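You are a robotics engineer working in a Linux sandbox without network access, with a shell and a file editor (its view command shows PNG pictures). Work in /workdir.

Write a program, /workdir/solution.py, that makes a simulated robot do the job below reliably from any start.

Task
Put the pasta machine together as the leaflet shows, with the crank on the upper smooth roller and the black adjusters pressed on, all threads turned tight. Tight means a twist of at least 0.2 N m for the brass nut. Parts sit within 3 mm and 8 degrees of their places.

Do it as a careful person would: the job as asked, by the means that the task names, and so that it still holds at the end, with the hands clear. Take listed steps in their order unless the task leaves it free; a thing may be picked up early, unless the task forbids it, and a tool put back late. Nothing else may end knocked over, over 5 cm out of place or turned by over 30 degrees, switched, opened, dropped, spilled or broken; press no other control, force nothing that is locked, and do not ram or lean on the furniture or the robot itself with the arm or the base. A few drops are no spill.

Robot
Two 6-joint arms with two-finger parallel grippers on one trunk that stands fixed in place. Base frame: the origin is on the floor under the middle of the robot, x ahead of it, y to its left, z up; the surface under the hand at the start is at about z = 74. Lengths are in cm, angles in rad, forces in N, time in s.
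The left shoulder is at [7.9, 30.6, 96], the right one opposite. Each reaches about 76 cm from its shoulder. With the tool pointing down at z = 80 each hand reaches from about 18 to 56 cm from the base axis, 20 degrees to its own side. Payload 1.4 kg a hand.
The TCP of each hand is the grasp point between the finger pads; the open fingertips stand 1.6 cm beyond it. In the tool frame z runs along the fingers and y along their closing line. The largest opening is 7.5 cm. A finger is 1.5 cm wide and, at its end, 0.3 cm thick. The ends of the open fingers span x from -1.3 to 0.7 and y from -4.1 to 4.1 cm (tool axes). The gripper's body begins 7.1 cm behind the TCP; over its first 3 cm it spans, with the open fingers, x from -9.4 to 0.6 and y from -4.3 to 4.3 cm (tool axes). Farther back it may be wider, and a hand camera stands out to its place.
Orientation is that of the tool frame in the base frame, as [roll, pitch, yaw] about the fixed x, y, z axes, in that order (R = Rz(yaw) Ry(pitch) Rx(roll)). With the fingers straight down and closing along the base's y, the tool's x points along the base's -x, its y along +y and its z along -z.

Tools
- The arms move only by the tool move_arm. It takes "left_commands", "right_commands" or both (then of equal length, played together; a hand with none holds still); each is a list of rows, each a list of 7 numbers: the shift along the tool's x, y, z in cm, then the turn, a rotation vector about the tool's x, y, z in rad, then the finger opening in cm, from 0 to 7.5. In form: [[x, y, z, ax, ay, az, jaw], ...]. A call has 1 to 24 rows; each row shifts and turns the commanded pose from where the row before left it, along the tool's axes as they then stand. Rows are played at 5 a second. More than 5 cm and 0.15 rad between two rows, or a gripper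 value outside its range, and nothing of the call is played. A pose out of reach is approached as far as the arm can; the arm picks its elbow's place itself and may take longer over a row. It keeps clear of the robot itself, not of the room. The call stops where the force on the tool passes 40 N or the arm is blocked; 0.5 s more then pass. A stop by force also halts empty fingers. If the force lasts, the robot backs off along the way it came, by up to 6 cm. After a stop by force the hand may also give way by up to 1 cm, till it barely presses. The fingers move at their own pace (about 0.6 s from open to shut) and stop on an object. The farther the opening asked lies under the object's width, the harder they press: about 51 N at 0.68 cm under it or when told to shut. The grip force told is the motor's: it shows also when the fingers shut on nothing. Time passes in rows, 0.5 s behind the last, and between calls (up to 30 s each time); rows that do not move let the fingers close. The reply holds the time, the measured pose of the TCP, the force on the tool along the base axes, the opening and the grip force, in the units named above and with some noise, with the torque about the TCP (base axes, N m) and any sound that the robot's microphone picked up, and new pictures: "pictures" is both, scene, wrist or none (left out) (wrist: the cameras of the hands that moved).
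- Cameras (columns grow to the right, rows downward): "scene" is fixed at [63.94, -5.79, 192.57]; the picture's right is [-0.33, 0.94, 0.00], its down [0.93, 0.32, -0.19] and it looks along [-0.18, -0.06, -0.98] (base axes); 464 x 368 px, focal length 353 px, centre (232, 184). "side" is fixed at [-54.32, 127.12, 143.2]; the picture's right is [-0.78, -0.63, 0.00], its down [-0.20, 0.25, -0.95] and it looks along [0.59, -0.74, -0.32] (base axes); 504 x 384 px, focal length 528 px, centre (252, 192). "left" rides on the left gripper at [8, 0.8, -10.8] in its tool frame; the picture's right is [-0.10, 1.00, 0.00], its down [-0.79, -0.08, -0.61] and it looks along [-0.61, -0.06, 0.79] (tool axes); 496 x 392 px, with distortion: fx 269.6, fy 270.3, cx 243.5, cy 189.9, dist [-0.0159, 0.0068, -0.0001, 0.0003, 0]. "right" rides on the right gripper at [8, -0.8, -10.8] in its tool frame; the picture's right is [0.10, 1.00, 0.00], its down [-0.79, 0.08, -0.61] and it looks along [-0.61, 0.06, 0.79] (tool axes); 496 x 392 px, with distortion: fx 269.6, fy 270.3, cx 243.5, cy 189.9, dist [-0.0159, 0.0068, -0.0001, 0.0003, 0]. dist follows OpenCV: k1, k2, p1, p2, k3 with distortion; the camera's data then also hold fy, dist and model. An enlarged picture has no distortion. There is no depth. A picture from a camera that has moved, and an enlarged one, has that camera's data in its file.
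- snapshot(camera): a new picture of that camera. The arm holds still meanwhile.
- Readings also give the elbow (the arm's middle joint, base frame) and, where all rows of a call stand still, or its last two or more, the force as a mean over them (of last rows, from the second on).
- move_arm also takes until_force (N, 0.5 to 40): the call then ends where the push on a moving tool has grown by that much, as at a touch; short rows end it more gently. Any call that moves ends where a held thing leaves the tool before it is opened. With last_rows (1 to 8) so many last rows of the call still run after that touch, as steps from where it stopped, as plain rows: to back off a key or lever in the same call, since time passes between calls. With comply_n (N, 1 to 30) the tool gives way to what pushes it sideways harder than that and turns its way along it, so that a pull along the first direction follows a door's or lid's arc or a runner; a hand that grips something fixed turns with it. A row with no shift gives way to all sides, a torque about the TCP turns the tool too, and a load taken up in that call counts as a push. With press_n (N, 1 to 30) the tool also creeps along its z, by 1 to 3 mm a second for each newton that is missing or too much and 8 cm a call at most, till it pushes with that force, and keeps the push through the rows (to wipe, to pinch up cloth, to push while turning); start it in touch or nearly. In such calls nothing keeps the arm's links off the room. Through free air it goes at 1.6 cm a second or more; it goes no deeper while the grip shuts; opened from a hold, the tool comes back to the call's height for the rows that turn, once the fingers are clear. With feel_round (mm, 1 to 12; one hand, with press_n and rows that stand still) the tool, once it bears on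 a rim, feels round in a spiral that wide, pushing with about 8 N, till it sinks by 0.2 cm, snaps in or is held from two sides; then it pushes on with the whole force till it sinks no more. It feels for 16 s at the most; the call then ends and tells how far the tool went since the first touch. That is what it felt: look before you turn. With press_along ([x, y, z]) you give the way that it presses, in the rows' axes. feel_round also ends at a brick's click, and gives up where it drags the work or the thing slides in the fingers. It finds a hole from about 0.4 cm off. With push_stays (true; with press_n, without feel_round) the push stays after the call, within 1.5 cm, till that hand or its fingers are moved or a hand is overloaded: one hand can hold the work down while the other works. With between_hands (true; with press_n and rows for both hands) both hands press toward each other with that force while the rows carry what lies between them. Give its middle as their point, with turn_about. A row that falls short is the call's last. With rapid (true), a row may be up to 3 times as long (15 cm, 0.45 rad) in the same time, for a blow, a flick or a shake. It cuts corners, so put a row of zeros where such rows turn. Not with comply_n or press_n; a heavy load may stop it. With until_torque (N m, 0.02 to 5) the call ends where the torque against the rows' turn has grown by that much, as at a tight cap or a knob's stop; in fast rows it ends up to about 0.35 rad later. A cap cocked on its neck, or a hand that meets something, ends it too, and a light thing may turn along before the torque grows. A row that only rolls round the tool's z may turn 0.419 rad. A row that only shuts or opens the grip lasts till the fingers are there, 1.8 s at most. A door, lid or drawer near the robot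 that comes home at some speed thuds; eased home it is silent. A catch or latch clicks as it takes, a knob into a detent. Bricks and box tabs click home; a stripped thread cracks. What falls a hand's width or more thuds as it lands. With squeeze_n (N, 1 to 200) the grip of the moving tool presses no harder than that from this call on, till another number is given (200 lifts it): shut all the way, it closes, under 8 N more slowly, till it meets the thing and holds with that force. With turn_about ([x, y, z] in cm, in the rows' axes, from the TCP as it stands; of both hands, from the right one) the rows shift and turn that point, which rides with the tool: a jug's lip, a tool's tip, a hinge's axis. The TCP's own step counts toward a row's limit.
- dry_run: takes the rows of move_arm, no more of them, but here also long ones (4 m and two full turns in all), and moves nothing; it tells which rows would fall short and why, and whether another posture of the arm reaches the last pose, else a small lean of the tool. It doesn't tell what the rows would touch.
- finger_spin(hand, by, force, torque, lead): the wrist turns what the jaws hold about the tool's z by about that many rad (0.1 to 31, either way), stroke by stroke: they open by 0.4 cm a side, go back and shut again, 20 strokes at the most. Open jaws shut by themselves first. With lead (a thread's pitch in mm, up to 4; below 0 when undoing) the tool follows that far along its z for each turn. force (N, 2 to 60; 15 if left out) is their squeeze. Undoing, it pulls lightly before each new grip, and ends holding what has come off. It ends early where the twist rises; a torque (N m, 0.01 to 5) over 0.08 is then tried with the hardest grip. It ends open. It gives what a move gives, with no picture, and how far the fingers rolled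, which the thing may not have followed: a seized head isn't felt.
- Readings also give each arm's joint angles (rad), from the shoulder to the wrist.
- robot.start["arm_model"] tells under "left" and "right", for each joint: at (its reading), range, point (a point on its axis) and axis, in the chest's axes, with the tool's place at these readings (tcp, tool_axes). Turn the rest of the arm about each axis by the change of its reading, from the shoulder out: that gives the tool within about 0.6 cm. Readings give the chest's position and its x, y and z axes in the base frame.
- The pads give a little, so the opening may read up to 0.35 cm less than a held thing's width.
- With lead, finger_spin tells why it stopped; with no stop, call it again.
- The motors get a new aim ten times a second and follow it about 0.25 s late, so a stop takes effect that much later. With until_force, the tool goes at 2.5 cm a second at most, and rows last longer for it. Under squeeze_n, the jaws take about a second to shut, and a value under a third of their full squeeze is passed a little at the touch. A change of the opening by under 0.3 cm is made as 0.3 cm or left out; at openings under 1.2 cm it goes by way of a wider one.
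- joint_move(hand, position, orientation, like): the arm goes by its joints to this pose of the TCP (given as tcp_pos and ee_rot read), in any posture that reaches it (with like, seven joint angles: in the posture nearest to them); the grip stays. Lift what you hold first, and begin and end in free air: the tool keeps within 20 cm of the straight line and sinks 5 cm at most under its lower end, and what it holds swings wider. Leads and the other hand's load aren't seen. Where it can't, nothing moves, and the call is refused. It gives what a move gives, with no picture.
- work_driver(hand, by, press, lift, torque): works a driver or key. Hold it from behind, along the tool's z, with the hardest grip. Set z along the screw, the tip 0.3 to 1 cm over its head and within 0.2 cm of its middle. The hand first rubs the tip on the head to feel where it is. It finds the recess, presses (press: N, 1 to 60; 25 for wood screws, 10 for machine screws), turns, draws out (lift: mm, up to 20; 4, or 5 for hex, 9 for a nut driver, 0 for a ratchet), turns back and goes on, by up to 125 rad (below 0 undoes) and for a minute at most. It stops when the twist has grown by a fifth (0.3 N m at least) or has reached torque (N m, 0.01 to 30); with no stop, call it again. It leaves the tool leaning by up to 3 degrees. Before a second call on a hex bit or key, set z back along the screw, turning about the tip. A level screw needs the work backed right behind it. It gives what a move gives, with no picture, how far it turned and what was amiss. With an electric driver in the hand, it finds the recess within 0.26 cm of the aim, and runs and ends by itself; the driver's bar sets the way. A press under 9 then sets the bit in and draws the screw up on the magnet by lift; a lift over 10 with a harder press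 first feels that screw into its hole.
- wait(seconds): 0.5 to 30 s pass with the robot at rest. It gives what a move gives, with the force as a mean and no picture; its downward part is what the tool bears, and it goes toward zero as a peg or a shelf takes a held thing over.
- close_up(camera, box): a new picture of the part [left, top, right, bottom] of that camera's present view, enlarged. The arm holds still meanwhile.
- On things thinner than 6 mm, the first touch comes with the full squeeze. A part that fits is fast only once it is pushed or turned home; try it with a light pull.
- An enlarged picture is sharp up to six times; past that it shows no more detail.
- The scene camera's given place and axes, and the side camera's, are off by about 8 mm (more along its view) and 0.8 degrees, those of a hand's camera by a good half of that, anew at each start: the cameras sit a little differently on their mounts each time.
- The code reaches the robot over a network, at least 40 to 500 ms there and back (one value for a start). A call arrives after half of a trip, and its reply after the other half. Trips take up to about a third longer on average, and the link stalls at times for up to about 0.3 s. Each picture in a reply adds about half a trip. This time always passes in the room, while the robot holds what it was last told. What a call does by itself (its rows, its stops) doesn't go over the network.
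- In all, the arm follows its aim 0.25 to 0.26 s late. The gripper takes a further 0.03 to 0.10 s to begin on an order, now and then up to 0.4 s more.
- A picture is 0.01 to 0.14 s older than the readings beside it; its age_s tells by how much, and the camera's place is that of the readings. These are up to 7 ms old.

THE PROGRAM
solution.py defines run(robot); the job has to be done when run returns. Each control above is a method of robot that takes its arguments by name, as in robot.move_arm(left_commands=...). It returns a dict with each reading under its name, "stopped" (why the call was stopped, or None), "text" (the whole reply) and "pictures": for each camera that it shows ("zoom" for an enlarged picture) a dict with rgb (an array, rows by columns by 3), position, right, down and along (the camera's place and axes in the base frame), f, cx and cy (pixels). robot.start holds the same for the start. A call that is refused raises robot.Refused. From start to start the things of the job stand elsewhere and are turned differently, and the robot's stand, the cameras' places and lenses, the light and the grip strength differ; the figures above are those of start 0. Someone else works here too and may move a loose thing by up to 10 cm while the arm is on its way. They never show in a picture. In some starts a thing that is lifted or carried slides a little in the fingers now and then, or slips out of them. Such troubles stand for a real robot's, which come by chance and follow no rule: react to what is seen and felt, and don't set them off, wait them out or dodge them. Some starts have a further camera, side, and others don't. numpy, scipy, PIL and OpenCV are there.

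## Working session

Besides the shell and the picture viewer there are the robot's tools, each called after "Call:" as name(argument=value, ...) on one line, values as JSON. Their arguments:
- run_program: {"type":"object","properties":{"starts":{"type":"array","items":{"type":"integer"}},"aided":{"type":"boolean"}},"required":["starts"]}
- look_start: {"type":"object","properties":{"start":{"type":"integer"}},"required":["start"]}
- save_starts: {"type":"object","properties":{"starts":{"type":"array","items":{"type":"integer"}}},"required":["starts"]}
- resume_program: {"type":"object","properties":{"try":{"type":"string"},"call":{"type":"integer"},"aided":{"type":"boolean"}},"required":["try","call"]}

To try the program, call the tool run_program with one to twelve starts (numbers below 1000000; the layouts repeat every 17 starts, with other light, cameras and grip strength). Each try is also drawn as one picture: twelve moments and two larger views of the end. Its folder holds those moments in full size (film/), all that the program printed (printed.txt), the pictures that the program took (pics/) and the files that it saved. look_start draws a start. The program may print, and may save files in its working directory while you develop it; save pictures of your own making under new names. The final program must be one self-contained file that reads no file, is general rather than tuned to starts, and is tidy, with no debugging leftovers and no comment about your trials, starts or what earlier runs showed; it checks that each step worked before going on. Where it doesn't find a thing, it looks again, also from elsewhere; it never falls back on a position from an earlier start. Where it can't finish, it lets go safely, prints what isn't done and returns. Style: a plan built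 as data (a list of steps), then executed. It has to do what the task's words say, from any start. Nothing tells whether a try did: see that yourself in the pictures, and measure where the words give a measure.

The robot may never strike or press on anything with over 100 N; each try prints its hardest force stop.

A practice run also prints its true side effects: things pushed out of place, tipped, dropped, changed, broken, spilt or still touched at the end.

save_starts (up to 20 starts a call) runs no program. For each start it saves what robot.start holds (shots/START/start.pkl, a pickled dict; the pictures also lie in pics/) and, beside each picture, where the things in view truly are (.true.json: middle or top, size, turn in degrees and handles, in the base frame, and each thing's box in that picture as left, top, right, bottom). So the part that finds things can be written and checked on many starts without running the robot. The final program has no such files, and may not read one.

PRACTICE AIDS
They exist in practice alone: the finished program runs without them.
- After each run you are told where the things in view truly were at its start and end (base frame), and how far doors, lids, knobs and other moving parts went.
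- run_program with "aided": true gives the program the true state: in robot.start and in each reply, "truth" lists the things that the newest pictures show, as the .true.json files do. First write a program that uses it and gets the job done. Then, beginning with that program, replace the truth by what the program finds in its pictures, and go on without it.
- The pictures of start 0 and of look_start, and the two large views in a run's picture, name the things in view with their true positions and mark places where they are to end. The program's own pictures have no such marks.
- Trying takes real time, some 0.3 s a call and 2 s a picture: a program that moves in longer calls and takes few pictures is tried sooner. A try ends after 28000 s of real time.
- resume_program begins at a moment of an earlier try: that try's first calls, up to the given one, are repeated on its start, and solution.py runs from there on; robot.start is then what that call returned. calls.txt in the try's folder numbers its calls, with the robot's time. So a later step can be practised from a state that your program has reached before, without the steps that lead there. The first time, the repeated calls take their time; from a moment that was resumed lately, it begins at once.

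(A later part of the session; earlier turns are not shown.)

```bash
cd /workdir; cat src/f_find.py src/g_kinds.py src/h_calib.py
```

```text
# ---------------------------------------------------------------- finding things by paint and edges

def stitch(whole, tiles):
    """One large picture from enlarged tiles, each brought to the brightness of the whole."""
    zoom = tiles[0]["f"] / whole["f"]
    size = tuple(int(n * zoom) for n in whole["rgb"].shape[1::-1])
    cx, cy = whole["cx"] * zoom, whole["cy"] * zoom
    grow = np.array([[zoom, 0, (zoom - 1) / 2], [0, zoom, (zoom - 1) / 2]])
    coarse = cv2.warpAffine(whole["rgb"], grow, size, flags=cv2.INTER_CUBIC)
    out = coarse.copy()
    for tile in tiles:
        place = np.array([[1, 0, cx - tile["cx"]], [0, 1, cy - tile["cy"]]])
        under = cv2.warpAffine(coarse, place, tile["rgb"].shape[1::-1], flags=cv2.WARP_INVERSE_MAP)
        gain = np.median((under[::4, ::4] + 1.0) / (tile["rgb"][::4, ::4] + 1.0), axis=(0, 1))
        cv2.warpAffine(np.clip(tile["rgb"] * gain, 0, 255).astype(np.uint8), place, size, out, cv2.INTER_LINEAR, cv2.BORDER_TRANSPARENT)
    return dict(tiles[0], rgb=out, cx=cx, cy=cy)


def add_paints(view, level):
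    """Gives the view one map for each paint, judged against the colour that the table has near each pixel."""
    shrink = max(2.0, view.size[0] / 200)
    small = np.log(cv2.resize(view.rgb, None, fx=1 / shrink, fy=1 / shrink, interpolation=cv2.INTER_AREA).astype(np.float32) + 4)
    hue = small[..., ::2] - small[..., 1:2]
    green = hue[(hue.max(2) < -0.03) & (hue.sum(2) < -0.18) & (small[..., 1] > 3.2)]
    typical = np.median(green, 0) if len(green) > 50 else np.array([-0.2, -0.16])
    weight = cv2.erode((np.linalg.norm(hue - typical, axis=2) < 0.11).astype(np.float32), np.ones((3, 3)))
    sigma = min(40.0, 4.5 * view.scale(view.on_level(view.size / 2, level)) / shrink)
    for _ in range(2):
        overall = (small * weight[..., None]).sum((0, 1)) / max(weight.sum(), 1)
        field = cv2.GaussianBlur((small - overall) * weight[..., None], (0, 0), sigma)
        field = overall + field / (cv2.GaussianBlur(weight, (0, 0), sigma)[..., None] + 1e-3)
        rest = small - field
        weight = ((np.linalg.norm(rest[..., ::2] - rest[..., 1:2], axis=2) < 0.1) & (np.abs(rest[..., 1]) < 0.3)).astype(np.float32)
    r, g, b = (np.log(cv2.GaussianBlur(view.rgb[..., k].astype(np.float32), (0, 0), 1.0) + 4)
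               - cv2.resize(np.ascontiguousarray(field[..., k], np.float32), tuple(view.size)) for k in range(3))
    light, red, blue = (r + g + b) / 3, r - g, b - g
    rise = lambda x, low, high: np.clip((x - low) / (high - low), 0, 1)
    near = lambda x, y, radius: rise(np.hypot(red - x, blue - y), 1.5 * radius, 0.7 * radius)
    neutral = near(0.2, 0.16, 0.13)
    view.paints = np.zeros((7, *light.shape), np.uint8)
    view.paints[TABLE] = 255 * near(0, 0, 0.1)
    view.paints[STEEL] = 255 * neutral * rise(light, -0.25, 0.15)
    view.paints[WHITE] = 255 * neutral * rise(light, 0.35, 0.65)
    view.paints[BLACK] = 255 * near(0.2, 0.18, 0.16) * rise(light, 0.05, -0.3)
    view.paints[BRASS] = 255 * rise(red, 0.1, 0.2) * rise(red, 0.7, 0.55) * rise(blue, -0.05, -0.2)
    view.paints[RED] = 255 * rise(red, 0.55, 0.72)
    view.paints[WOOD] = 255 * near(0.42, 0.04, 0.14)
    return view


def paint_match(view, shape, T, shifts=((0, 0),), blockers=None):
    """Share of the shape's spots that show their paint, for each pixel shift."""
    points, paints = apply(T, shape.spots), shape.paints
    weights = 1 / np.sqrt(np.bincount(paints)[paints])
    whole = weights.sum()
    if blockers is not None:
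        shown = ~blockers.hidden(view.T[:3, 3], points) & view.inside(view.project(points), 0)
        points, paints, weights = points[shown], paints[shown], weights[shown]
    x, y = np.moveaxis(np.clip(np.round(view.project(points)[:, None] + shifts), 0, view.size - 1).astype(int), 2, 0)
    return weights @ view.paints[paints[:, None], y, x] / 255 / max(weights.sum(), 0.5 * whole)


class Sighting:
    """A pose at which a picture seems to show a thing of some kind."""

    def __init__(self, kind, T, cov, score):
        self.kind, self.T, self.cov, self.score = kind, T, cov, score
        self.centre = apply(T, kind.shape.centre)


def judge(view, kind, T, cov, others, reaches=(9, 6, 4, 3, 2)):
    """Fits one thing into a view, starting at T, and rates how well edges and paint agree."""
    shape = kind.shape
    middle = apply(T, shape.centre)
    part = view.crop(middle, 1.25 * shape.radius + 1.5, max(14.0, 90 / shape.radius))
    near = [(s, P) for s, P in others if np.linalg.norm(apply(P, s.centre) - middle) < s.radius + shape.radius + 12]
    body = Body(shape, Unknown(T, cov, middle))
    fit([(part, None)], [body] + [Body(s, P, matched=False) for s, P in near], reaches)
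    paint = paint_match(part, shape, body.T, blockers=Solids(near))[0]
    shown = body.seen / max(1, len(part.visible(shape, body.T, Solids([(shape, body.T)]))))
    strain = body.where.offset @ body.where.info @ body.where.offset
    score = body.support * min(1.0, 0.2 + paint) * min(1.0, 0.5 + shown) - 0.002 * strain
    return Sighting(kind, body.T, body.where.cov, score)


def slid(view, shape, T, reach, blockers):
    """The pose shifted along the table, by up to `reach`, to where edges and paint agree best."""
    middle = apply(T, shape.centre)
    part = view.crop(middle, shape.radius * 1.4 + reach, max(8.0, min(20.0, 60 / shape.radius)))
    edges = part.visible(shape, T, blockers, 100)
    if len(edges) < 10:
        return T
    shifts, score = part.slide(*part.normals(apply(T, edges[:, :3]), edges[:, 3:] @ T[:3, :3].T), int(reach * part.scale(middle)), 2)
    best = shifts[(score * (0.2 + paint_match(part, shape, T, shifts, blockers))).argmax()]
    return moved(T, part.on_level(part.project(middle) + best, middle[2]) - middle)


def sweep(view, kind, rests, middle, level, reach):
    """The likeliest poses round a point over all headings and ways of resting, best first."""
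    shape = kind.shape
    part = view.crop(middle, shape.radius * 1.2 + reach, max(3.0, min(12.0, 40 / shape.radius)))
    scale, found = part.scale(middle), []
    blur = 3 if shape.radius * scale > 30 else 2
    for number, rest in rests:
        count = max(1, round(rest.turns * min(10.0, shape.radius * scale / (1.4 * blur))))
        for yaw in np.arange(count) * rest.turns / count:
            T = turn(EZ, yaw) @ rest.T
            centre = apply(T, shape.centre) + (0, 0, level)
            T = moved(T, part.on_level(part.project(middle), centre[2]) - centre + (0, 0, level))
            edges = shape.contour(apply(inv(T), part.T[:3, 3]))
            edges = edges[np.linspace(0, len(edges) - 1, 90).astype(int)]
            shifts, score = part.slide(*part.normals(apply(T, edges[:, :3]), edges[:, 3:] @ T[:3, :3].T), int(reach * scale) + blur, blur)
            score = score * (0.2 + paint_match(part, shape, T, shifts))
            k = score.argmax()
            step = part.on_level(part.project(middle) + shifts[k], centre[2]) - part.on_level(part.project(middle), centre[2])
            found.append((score[k], number, yaw, moved(T, step)))
    found.sort(key=lambda item: -item[0])
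    kept = []
    for item in found:
        if all(item[1] != other[1] or abs(wrap(item[2] - other[2])) > 0.4 for other in kept) and item[0] > 0.75 * found[0][0]:
            kept.append(item)
    return [(score, number, T) for score, number, _, T in kept]


def erase(view, placed):
    """Takes the paints of known things out of a view, so that nothing else is made of them."""
    for shape, T in placed:
        covered = cv2.dilate(view.mask([(shape, T)]).astype(np.uint8), np.ones((3, 3))) > 0
        for paint in {*shape.paints, *([WHITE] if STEEL in shape.paints else [])}:
            view.paints[paint][covered] = 0


def search(view, kind, level, others, wanted, allowed, on_table, every_rest=False):
    """Up to `wanted` sightings of a kind among the pixels that `allowed` marks."""
    shape = kind.shape
    shrink = max(1.0, view.scale(view.on_level(view.size / 2, level)) / 5)
    small = lambda image: cv2.resize(image, None, fx=1 / shrink, fy=1 / shrink, interpolation=cv2.INTER_AREA)
    grown = lambda mask: cv2.dilate(small(mask.astype(np.uint8) * 255), np.ones((3, 3))) > 0
    paint = small(view.paints[shape.paints[0]]) / 255 * small(allowed.astype(np.uint8))
    paint[grown(view.mask((s, T) for s, T in others if s.paints[0] != WOOD))] = 0
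    rests = list(enumerate(kind.rests if every_rest else kind.rests[:1]))
    found = []
    for _ in range(2 * wanted + 8):
        density = cv2.GaussianBlur(paint, (0, 0), 4 * kind.girth)
        y, x = np.unravel_index(density.argmax(), density.shape)
        if density[y, x] < 0.22 or sum(s.score > 0.7 for s in found) >= wanted:
            break
        middle = view.on_level((np.array([x, y]) + 0.5) * shrink, level + apply(kind.rests[0].T, shape.centre)[2])
        around = others + [(shape, s.T) for s in found if s.score > 0.6]
        guesses = [g for g in sweep(view, kind, rests, middle, level, max(1.2, 0.85 * shape.radius))[:2 + len(rests)] if g[0] > 0.3]
        tries = [judge(view, kind, T, kind.rests[n].spread(T, 1.5), around) for _, n, T in guesses]
        best = max(tries, key=lambda s: s.score, default=None)
        if best is not None and kind.rests[0].turns > 4:
            back = nudge(best.T, np.array([0, 0, 0, 0, 0, math.pi]), best.centre)
            best = max(best, judge(view, kind, back, kind.rests[0].spread(back, 1.0), around), key=lambda s: s.score)
        cv2.circle(paint, (int(x), int(y)), round(5 * max(1.5, 0.4 * shape.radius)), 0, -1)
        if best is not None and best.score > 0.4 and on_table(best.centre):
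            found.append(best)
            if best.score > 0.6:
                paint[grown(view.mask([(shape, best.T)]))] = 0
    kept = []
    for sighting in sorted(found, key=lambda s: -s.score):
        taken = Solids([(s, T) for s, T in others if s.paints[0] != WOOD] + [(shape, s.T) for s in kept])
        if np.mean(taken.distance(apply(sighting.T, shape.spots)) < 0) < 0.3:
            kept.append(sighting)
    return kept[:wanted]
# ---------------------------------------------------------------- kinds of things: how they rest and how they are gripped

class Rest:
    """One way of lying on the table, and how far a thing may depart from it when it lies on a rack."""

    def __init__(self, shape, R=np.eye(4), turns=2 * math.pi, lift=0.0, slack=0.08, tilt=(0.4, 0.4), usable=True):
        self.down = shift(z=-apply(R, shape.corners)[:, 2].min()) @ R
        self.T, self.turns, self.slack, self.tilt, self.usable = moved(self.down, (0, 0, lift)), turns, slack, tilt, usable

    def spread(self, T, sideways, yaw=10.0):
        return spread((sideways, sideways, self.slack), (*self.tilt, yaw), T @ inv(self.T))


class Grip:
    """A tool pose in a part's frame. A poor grip serves only to bring the part to a handier place."""

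    def __init__(self, T, width, cost, poor, settled):
        self.T, self.width, self.cost, self.poor, self.settled = T, width, cost, poor, settled
        self.slack = 0.8 if poor else 1.3


def grips(point, closing, width, pitches, backs, approach=-EZ, cost=0.0, poor=False, skews=(0,)):
    """Grips that close on a point: tipped about the closing line, held back along the fingers, skewed about the approach."""
    found = []
    for across, pitch, back, askew in itertools.product((closing, -closing), pitches, backs, skews):
        square = pose(point, np.array([np.cross(across, approach), across, approach]).T)
        reach = turn(EY, -pitch * DEG) @ shift(z=-back)
        price = cost + 3 * poor + 2 * (back - backs[0]) + abs(askew) / 10
        found.append(Grip(square @ turn(EZ, askew * DEG) @ reach, width, price, poor, square @ reach))
    return found


class Kind:
    def __init__(self, name, shape, girth, rests, grips=(), axis=EZ, order=1, weight=0.2, sure=0.65):
        self.name, self.shape, self.girth, self.grips, self.weight, self.sure = name, shape, girth, grips, weight, sure
        self.rests = [Rest(shape, **rest) for rest in rests]
        self.twins = np.array([turn(axis, k * 2 * math.pi / order) for k in range(order)])

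    def rest_of(self, T):
        return max(self.rests, key=lambda rest: (rest.T @ self.twins)[:, 2, :3].dot(T[2, :3]).max())

    def twin_nearest(self, T, reference):
        """Of the poses in which the thing looks the same, the one most like the reference."""
        poses = T @ self.twins
        return poses[np.einsum("nij,ij->n", poses[:, :3, :3], reference[:3, :3]).argmax()]


HALF, QUARTER, ROUND = math.pi, math.pi / 2, 72
TIPS = (-56, -50, -42, -33, -22, -11, 0, 11, 22, 33, 42, 50, 56)

ROD = 8.3
BASE = Kind("base", base_shape(), 3.0, [{}], [g for x in (-ROD, ROD) for a in range(0, 180, 15)
                                             for g in grips((x, 0, 5.8), rot(EZ * a * DEG) @ EX, 2.0, (42, 50), (0.3,))])
FRAME = Kind("side frame", frame_shape(), 1.0,
             [dict(turns=HALF, lift=0.7, slack=0.3, tilt=(0.7, 1.5), usable=False)],
             grips((0, 0, 7.8), EX, 1.4, TIPS, (0.0, 0.8)), order=2, weight=3.0)
RIBBED, SMOOTH = (Kind(name + " roller", roller_shape(name == "ribbed"), 1.0, [dict(lift=0.8, slack=0.7, tilt=(0.1, 2))],
                       grips((0, 0, 0), EY, 2.6, TIPS[2:-2], (0.4, 0.8))
                       + [g for x in (-6, -3, 0, 3, 6) for g in grips((x, 0, 0), EY, 2.6, (-42, -20, 0, 20, 42), (0.7, 1.3), cost=abs(x) / 2, poor=True)],
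                       EX, ROUND, weight=3.0, sure=0.55) for name in ("ribbed", "smooth"))
BLOCK = Kind("slide block", block_shape(), 0.6, [dict(turns=HALF)],
             grips((0, 0, 1.6), EX, 2.4, TIPS, (0.8, 1.15))
             + grips((0, 0, 1.6), EX, 2.4, (50, 56, 60), (1.3,), poor=True, skews=(-25, -12, 0, 12, 25))
             + grips((0, 0, 1.6), EY, 1.9, (0, 22, 42, 50, 56, 60), (1.0, 1.3), poor=True, skews=(-25, -12, 0, 12, 25)), order=2, weight=0.05)
BAR = Kind("top bar", bar_shape(), 0.6, [dict(lift=0.6, slack=0.7, tilt=(8, 3))],
           grips((0, 0, 0.7), EX, 1.6, TIPS, (0.9, 1.2)) + grips((0, -2, 0.7), EX, 1.6, TIPS, (0.9, 1.2), cost=1)
           + grips((0, 1.6, 0.7), EX, 1.6, TIPS, (0.9, 1.2), cost=1)
           + [g for a in range(-45, 46, 15) for g in grips((0, 3.5, 1.8), rot(EZ * a * DEG) @ EY, 0.6, TIPS, (1.2,), cost=abs(a) / 20, poor=True)],
           weight=1.0)
NUT = Kind("brass nut", nut_shape(), 0.7, [dict(turns=0)], grips((0, 0, 1.35), EX, 2.44, TIPS, (0.8, 1.15)), order=ROUND)
GUARD = Kind("gear guard", guard_shape(), 1.2, [{}],
             grips((-0.85, 0, 10.0), EX, 0.94, TIPS, (0.9, 1.2)) + grips((-0.85, 0, 10.0), EY, 5.0, TIPS, (0.9, 1.2), cost=0.5), weight=1.0)
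ADJUSTER = Kind("adjuster", adjuster_shape(), 0.6, [dict(R=turn(EY, QUARTER), tilt=(0.4, 6)), dict(turns=0)],
                grips((0, 0, 2.7), EX, 2.3, (0, *range(-135, -29, 15), *range(30, 136, 15)), (0.3, 0.8, 1.1)), order=ROUND, weight=0.1)
CRANK = Kind("crank", crank_shape(), 0.7, [dict(R=turn(EX, QUARTER))],
             grips((1.9, 0, 0), EZ, 1.9, TIPS, (0.9,), approach=-EY), weight=0.8)
ROLLER_RACK = Kind("roller rack", roller_rack_shape(), 2.5, [dict(turns=HALF)])
FRAME_RACK = Kind("frame rack", frame_rack_shape(), 1.0, [dict(turns=HALF)])
BAR_RACK = Kind("bar rack", bar_rack_shape(), 0.5, [dict(turns=HALF)])
KIT = {GUARD: 1, FRAME: 2, RIBBED: 2, SMOOTH: 2, BAR: 2, CRANK: 1, BLOCK: 4, NUT: 2, ADJUSTER: 2, ROLLER_RACK: 1, FRAME_RACK: 1, BAR_RACK: 1}
# ---------------------------------------------------------------- what the readings get wrong

STIFFNESS = np.array([80.0, 80.0, 80.0, 12.0, 10.0, 10.0])
PLAY_TORQUE = np.array([0.25, 0.25, 0.25, 0.08, 0.08, 0.08])


def skew(v):
    return np.cross(np.eye(3), v)


class Calibration:
    """Kalman filter for the machine's pose, the cameras' mounts and each joint's offset, play and flex."""

    SCENE, MACHINE = slice(0, 6), slice(6, 12)
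    TERMS = ("offset", "mount", "play", "flex", "drift")
    DRIFT = np.array([0.8, 1.0, 1.0, 1.5, 1.5, 1.5]) * 1e-3

    def __init__(self, level):
        self.machine = shift(z=level)
        self.x = np.zeros(12 + 12 * len(self.TERMS))
        sd = np.zeros(len(self.x))
        sd[self.SCENE] = (0.8, 0.8, 1.6, DEG, DEG, DEG)
        sd[self.MACHINE] = (3, 3, 0.3, 0.05 * DEG, 0.05 * DEG, 6 * DEG)
        self.at = {(hand, term): slice(12 + 6 * (len(self.TERMS) * i + k), 18 + 6 * (len(self.TERMS) * i + k))
                   for i, hand in enumerate(HANDS) for k, term in enumerate(self.TERMS)}
        for hand in HANDS:
            sd[self.at[hand, "offset"]] = 0.025
            sd[self.at[hand, "mount"]] = (0.35, 0.35, 0.45, 0.4 * DEG, 0.4 * DEG, 0.4 * DEG)
            self.x[self.at[hand, "play"]] = np.array([2.5, 1.5, 1.0, 1.0, 2.0, 1.0]) * 1e-3
            sd[self.at[hand, "play"]] = 1.2e-3
            self.x[self.at[hand, "flex"]] = np.array([0.4, 0.7, 0.5, 3.0, 1.5, 1.5]) * 1e-3
            sd[self.at[hand, "flex"]] = np.array([0.3, 0.3, 0.3, 1.5, 1.5, 1.5]) * 1e-3
            sd[self.at[hand, "drift"]] = self.DRIFT
        self.P = np.diag(sd ** 2)
        self.posture = dict.fromkeys(HANDS, np.zeros(6))

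    @property
    def level(self):
        return self.machine[2, 3]

    def error(self, hand, torque):
        """True joint angles less the read ones."""
        term = lambda name: self.x[self.at[hand, name]]
        return term("offset") + term("drift") - term("play") * np.tanh(torque / PLAY_TORQUE) - term("flex") * torque

    def mount(self, hand, stated):
        return nudge(stated, self.x[self.at[hand, "mount"]])

    def scene(self, stated):
        return nudge(stated, self.x[self.SCENE])

    def loosen(self, sideways, degrees):
        """The machine may have moved on the table."""
        self.P[self.MACHINE, self.MACHINE] += spread((sideways, sideways, 0), (0, 0, degrees))

    def move_on(self, hand, q):
        """Errors that belong to one posture fade as the arm leaves it."""
        keep = math.exp(-np.linalg.norm(q - self.posture[hand]) / 0.8)
        at = self.at[hand, "drift"]
        self.x[at] *= keep
        self.P[at] *= keep
        self.P[:, at] *= keep
        self.P[at, at] += np.diag((1 - keep ** 2) * self.DRIFT ** 2)
        self.posture[hand] = q

    def against_machine(self, camera):
        H = np.zeros((6, len(self.x)))
        H[:, self.MACHINE] = -np.eye(6)
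        H[:3, 9:12] = skew(camera[:3, 3] - self.machine[:3, 3])
        return H

    def scene_rows(self, camera):
        """How the camera's pose against the machine depends on the state, and the noise on it."""
        H = self.against_machine(camera)
        H[:, self.SCENE] = np.eye(6)
        return H, spread(0.03, 0.01)

    def hand_rows(self, hand, kin, q, torque, camera):
        H, J = self.against_machine(camera), kin.jacobian(q, camera[:3, 3])
        H[:, self.at[hand, "offset"]] = H[:, self.at[hand, "drift"]] = J
        H[:, self.at[hand, "play"]] = -J * np.tanh(torque / PLAY_TORQUE)
        H[:, self.at[hand, "flex"]] = -J * torque
        H[:, self.at[hand, "mount"]] = np.kron(np.eye(2), kin.forward(q)[:3, :3])
        return H, J @ J.T * 0.4e-3 ** 2 + spread(0.012, 0.04)

    def expect(self, rows):
        H, noise = rows
        return H @ self.P @ H.T + noise

    def doubt(self, arm):
        """How far off, in cm, the machine may lie from where the arm's camera expects it."""
        S = self.expect(self.hand_rows(arm.hand, arm.kin, arm.q, arm.torque, arm.camera))
        A = np.hstack([-np.eye(3), skew(self.machine[:3, 3] - arm.camera[:3, 3])])
        return math.sqrt(np.linalg.eigvalsh(A @ S @ A.T).max())

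    def absorb(self, rows, camera):
        """Takes in the result of a fit whose camera started from expect(rows)."""
        S = self.expect(rows)
        K = np.linalg.solve(S, rows[0] @ self.P).T
        self.x += K @ camera.offset
        self.P -= K @ (S - camera.cov) @ K.T
        self.P = (self.P + self.P.T) / 2
        self.machine = nudge(self.machine, self.x[self.MACHINE])
        self.x[self.MACHINE] = 0
```

```bash
cd /workdir; cat src/i_arm.py
```

```text
# ---------------------------------------------------------------- the arms

FIN_Z = (-4.8, -4.0, -3.0, -2.0, -1.0, 0.0, 1.6)
FIN_BACK = (-8.6, -6.4, -4.9, -3.8, -2.9, -2.0, -0.6)
FIN_THICK = (2.9, 2.4, 1.9, 1.35, 0.85, 0.5, 0.3)
FIN_FRONT, WIDEST = 0.65, 7.5


def finger_balls():
    """Balls (x, y, z, radius) that fill one finger, with its inner face at y = 0."""
    balls = []
    for z in (1.45, 0.95, 0.35, -0.35, -1.15, -2.05, -3.05, -4.2):
        radius = np.interp(z, FIN_Z, FIN_THICK) / 2
        front, back = FIN_FRONT - radius, np.interp(z, FIN_Z, FIN_BACK) + radius
        balls += [(x, radius, z, radius) for x in np.linspace(back, front, 1 + math.ceil((front - back) / max(0.6, 1.5 * radius)))]
    return np.array(balls)


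FINGER = finger_balls()
PALM = np.array([(x, y, -7.2, 1.45) for x in np.linspace(-8.3, -0.6, 5) for y in np.linspace(-3.2, 3.2, 4)]
                + [(-4.4, 0, -10.5, 3.3), (-4.4, 0, -13.5, 3.4), (-4.4, 0, -16.6, 3.9)] + [(x, 0, -12.3, 1.0) for x in (0, 2, 4, 6)])


def hand_shape(opening):
    """The gripper as it hides things from its own camera."""
    s = Shape().block((-9.4, 0.6), (-4.4, 4.4), (-8.3, -6.1))
    levels = (1.7, 0.8, 0.0, -1.0, -2.0, -3.0, -4.0, -6.2)
    for front, rear in zip(levels, levels[1:]):
        for side in (-1, 1):
            across = side * (opening / 2 - 0.08), side * (opening / 2 + np.interp(rear, FIN_Z, FIN_THICK) + 0.1)
            s.block((np.interp(rear, FIN_Z, FIN_BACK), FIN_FRONT + 0.1), across, (rear, front))
    return s.finish()


class Friction:
    """Learns how far each joint's command has to lead it, from the lead that is left when the joint stops."""

    LOCAL = np.array([1.5, 2.5, 2.5, 2.5, 2.0, 2.0]) * 1e-3

    def __init__(self):
        base, per_load = np.array([6, 9, 8, 19, 15, 14]) * 1e-3, np.array([0, 1.7, 1.6, 4, 4, 0]) * 1e-3
        self.terms = np.stack([base, per_load, *np.zeros((3, 6))], 1)
        self.P = np.array([np.diag(np.square([0.3 * b, 0.3 * p, 0.5 * p, l, l])) for b, p, l in zip(base, per_load, self.LOCAL)])
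        self.posture = np.zeros(6)

    @staticmethod
    def features(way, torque):
        return np.stack([way, way * np.abs(torque), torque, way, np.ones(6)], 1)

    def lead(self, way, torque):
        return (self.terms * self.features(way, torque)).sum(1)

    def learn(self, q, way, torque, lead):
        keep = np.ones(5)
        keep[3:] = math.exp(-0.03 - np.linalg.norm(q - self.posture) / 0.6)
        self.posture, self.terms = q, self.terms * keep
        self.P = self.P * np.outer(keep, keep) + np.eye(5) * (1 - keep ** 2) * self.LOCAL[:, None, None] ** 2
        surprise = lead - self.lead(way, torque)
        for j, row in enumerate(self.features(way, torque)):
            if way[j]:
                pull = self.P[j] @ row
                total = row @ pull + 0.8e-3 ** 2
                total = max(total, surprise[j] ** 2 / 16)
                self.terms[j] += pull * surprise[j] / total
                self.P[j] -= np.outer(pull, pull) / total


class Arm:
    """One arm: where it truly is, and commands that take it to true poses in spite of friction."""

    def __init__(self, robot, hand, calibration):
        self.robot, self.hand, self.calibration = robot, hand, calibration
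        self.kin, self.friction = Kinematics(robot.start, hand), Friction()
        self.command = read_pose(robot.start, hand)
        self.lens = robot.start["pictures"][hand]
        self.stated_mount = inv(self.command) @ camera_pose(self.lens)
        self.jaw, self.load, self.adrift = WIDEST, 0.0, True
        self.held, self.hold, self.gripped = None, None, None
        self.note(robot.start)

    def note(self, reply):
        """Takes in the readings of a reply; pose and joint readings together are steadier than either."""
        q, T = read_joints(reply, self.hand), read_pose(reply, self.hand)
        weights = np.repeat([1 / 0.01, 1 / 1e-3], 3)
        J = self.kin.jacobian(q, T[:3, 3]) * weights[:, None]
        self.read = q + np.linalg.solve(J.T @ J + np.eye(6) / 0.4e-3 ** 2, J.T @ (weights * offset_of(T, self.kin.forward(q))))
        self.width, self.reply = reply[self.hand + "_grip_width"], reply
        self.aim = self.kin.solve(self.command)[0][0]
        self.torque = self.kin.holding_torque(self.read) + STIFFNESS * (self.aim - self.read)

    @property
    def q(self):
        return self.read + self.calibration.error(self.hand, self.torque)

    @property
    def tool(self):
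        return self.kin.forward(self.q)

    @property
    def mount(self):
        return self.calibration.mount(self.hand, self.stated_mount)

    @property
    def camera(self):
        return self.tool @ self.mount

    @property
    def grasp(self):
        """The held thing's pose in the tool frame."""
        return self.mount @ self.hold

    def hand_balls(self, opening):
        right = FINGER + (0, opening / 2, 0, 0)
        return np.vstack([right, right * (1, -1, 1, 1), PALM, (8.5, self.stated_mount[1, 3], -11.8, 1.55)])

    def lowest(self, tools, openings):
        """The height of the hand's lowest point at each of these tool poses."""
        balls = self.hand_balls(0)
        heights = tools[:, 2, :3] @ balls[:, :3].T - balls[:, 3]
        fingers = heights[:, :2 * len(FINGER)].min(1) - np.abs(tools[:, 2, 1]) * openings / 2
        return tools[:, 2, 3] + np.minimum(fingers, heights[:, 2 * len(FINGER):].min(1))

    def balls(self, tools, opening):
        """Centres (n, balls, 3) and radii of the balls that fill hand and arm at these tool poses."""
        tools, own = np.reshape(tools, (-1, 4, 4)), self.hand_balls(opening)
        elbow, wrist, centre = np.moveaxis(self.kin.solve(tools)[2], 1, 0)
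        links = [a + s * (b - a) for a, b in ((self.kin.root + 0 * elbow, elbow), (elbow, wrist)) for s in np.linspace(0.2, 1, 5)]
        links = np.stack(links + [(wrist + centre) / 2], 1)
        hand = own[:, :3] @ tools[:, :3, :3].transpose(0, 2, 1) + tools[:, None, :3, 3]
        return np.concatenate([hand, links], 1), np.concatenate([own[:, 3], np.full(links.shape[1], 4.8)])

    def torque_for(self, q, force, point=None):
        """Joint torques with which the hand pushes with this force (N) at a point of the tool frame."""
        at = apply(self.kin.forward(q), (0, 0, 0) if point is None else point)
        return self.kin.jacobian(q, at)[:3].T @ force / 100

    def aims(self, path, force=(0, 0, 0), point=None):
        """Commanded joint angles that make the true ones follow a path, and the way each joint is last driven."""
        stuck, way, aims = self.q, np.zeros(6), []
        for q in path:
            driven = np.abs(q - stuck) > 0.0008
            way = np.where(driven, np.sign(q - stuck), way)
            stuck = np.where(driven, q, stuck)
            own = self.kin.holding_torque(q)
            extra = self.torque_for(q, EZ * self.load) + self.torque_for(q, np.array(force, float), point)
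            lead = self.friction.lead(way, own + extra) + extra / STIFFNESS
            aims.append(stuck - self.calibration.error(self.hand, own + STIFFNESS * lead) + lead)
        return aims, way

    def rows(self, aims):
        """Rows that lead the commanded pose through these joint angles."""
        rows = []
        for q in aims:
            start, goal = self.command, self.kin.forward(np.clip(q, *self.kin.limits.T))
            distance, angle = gap(start, goal)
            count = math.ceil(max(distance / 4.9, angle / 0.147, 1e-6))
            for k in range(count):
                after = between(start, goal, (k + 1) / count)
                step = inv(self.command) @ after
                rows.append([*step[:3, 3].tolist(), *rotvec(step).tolist(), self.jaw])
                self.command = after
        return rows

    def still(self, count):
        return [[0, 0, 0, 0, 0, 0, self.jaw]] * count

    def halted(self, reply):
        """After a stop, or a move that the robot steered itself, the command starts afresh at the read pose."""
        self.command, self.adrift = read_pose(reply, self.hand), True
        self.note(reply)

    def play(self, rows, **options):
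        for first in range(0, len(rows), 24):
            reply = self.robot.move_arm(**{self.hand + "_commands": rows[first:first + 24]}, **options)
            if reply["stopped"]:
                trace("stopped", self.hand, reply["text"][:300])
                self.halted(reply)
                return False
        self.note(reply)
        return True

    def anchor(self):
        """Sets the commanded pose to a known one; needs free air."""
        T = self.command
        reply = self.robot.joint_move(hand=self.hand, position=T[:3, 3].tolist(),
                                      orientation=Rotation.from_matrix(T[:3, :3]).as_euler("xyz").tolist())
        self.adrift = False
        self.note(reply)

    def follow(self, path, free=True, rest=1, force=(0, 0, 0), point=None):
        """Moves along true joint angles; in free air the outcome teaches the friction model."""
        aims, way = self.aims(path, force, point)
        before = self.q
        done = self.play(self.rows(aims) + self.still(rest))
        if done and free and not self.adrift:
            extra = self.torque_for(self.read, EZ * self.load)
            own = self.kin.holding_torque(self.read) + extra
            lead = self.aim - self.read - extra / STIFFNESS
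            record("friction", self.hand, self.read, way, own, lead, self.friction.lead(way, own), self.q - before, path[-1] - self.q, len(path), rest)
            self.friction.learn(self.read, way, own, lead)
        return done

    def line(self, goal, step, start=None):
        start = self.tool if start is None else start
        distance, angle = gap(start, goal)
        count = math.ceil(max(distance, 25 * angle, 0.01) / step)
        shares = np.arange(1, count + 1) / count
        if count > 1:
            shares = np.concatenate([[0.25 / count], shares[:-1], [1 - 0.3 / count, 1]])
        return list(self.kin.solve(np.array([between(start, goal, s) for s in shares]))[0])

    def glide(self, goal, step=1.5, **options):
        return self.follow(self.line(goal, step), **options)

    def miss(self, goal, point=(0, 0, 0)):
        """From a point of the tool frame to where it would be at the goal."""
        return apply(goal, point) - apply(self.tool, point)

    def reach(self, goal, tolerance, point=(0, 0, 0), tries=3, step=1.0):
        """Glides to a pose through free air, and again while a point of the tool misses its place by too much."""
        for _ in range(tries):
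            if not self.glide(goal, step):
                raise Trouble(f"the {self.hand} hand met something")
            record("reach", self.hand, self.miss(goal, point))
            if np.linalg.norm(self.miss(goal, point)) < tolerance:
                break

    def relax(self):
        """Brings the command back to where the arm is, so that it presses on nothing."""
        self.play(self.rows([(self.aim + self.read) / 2, self.read]))

    def grip(self, opening, **options):
        self.jaw = float(np.clip(opening, 0, WIDEST))
        return self.play(self.still(2), **options)


def play_together(rows):
    """Plays rows for both arms at once."""
    length = max(map(len, rows.values())) + 2
    rows = {arm: own + arm.still(length - len(own)) for arm, own in rows.items()}
    for first in range(0, length, 24):
        robot = next(iter(rows)).robot
        reply = robot.move_arm(**{arm.hand + "_commands": own[first:first + 24] for arm, own in rows.items()})
        if reply["stopped"]:
            break
    for arm in rows:
        (arm.halted if reply["stopped"] else arm.note)(reply)
    return not reply["stopped"]
```

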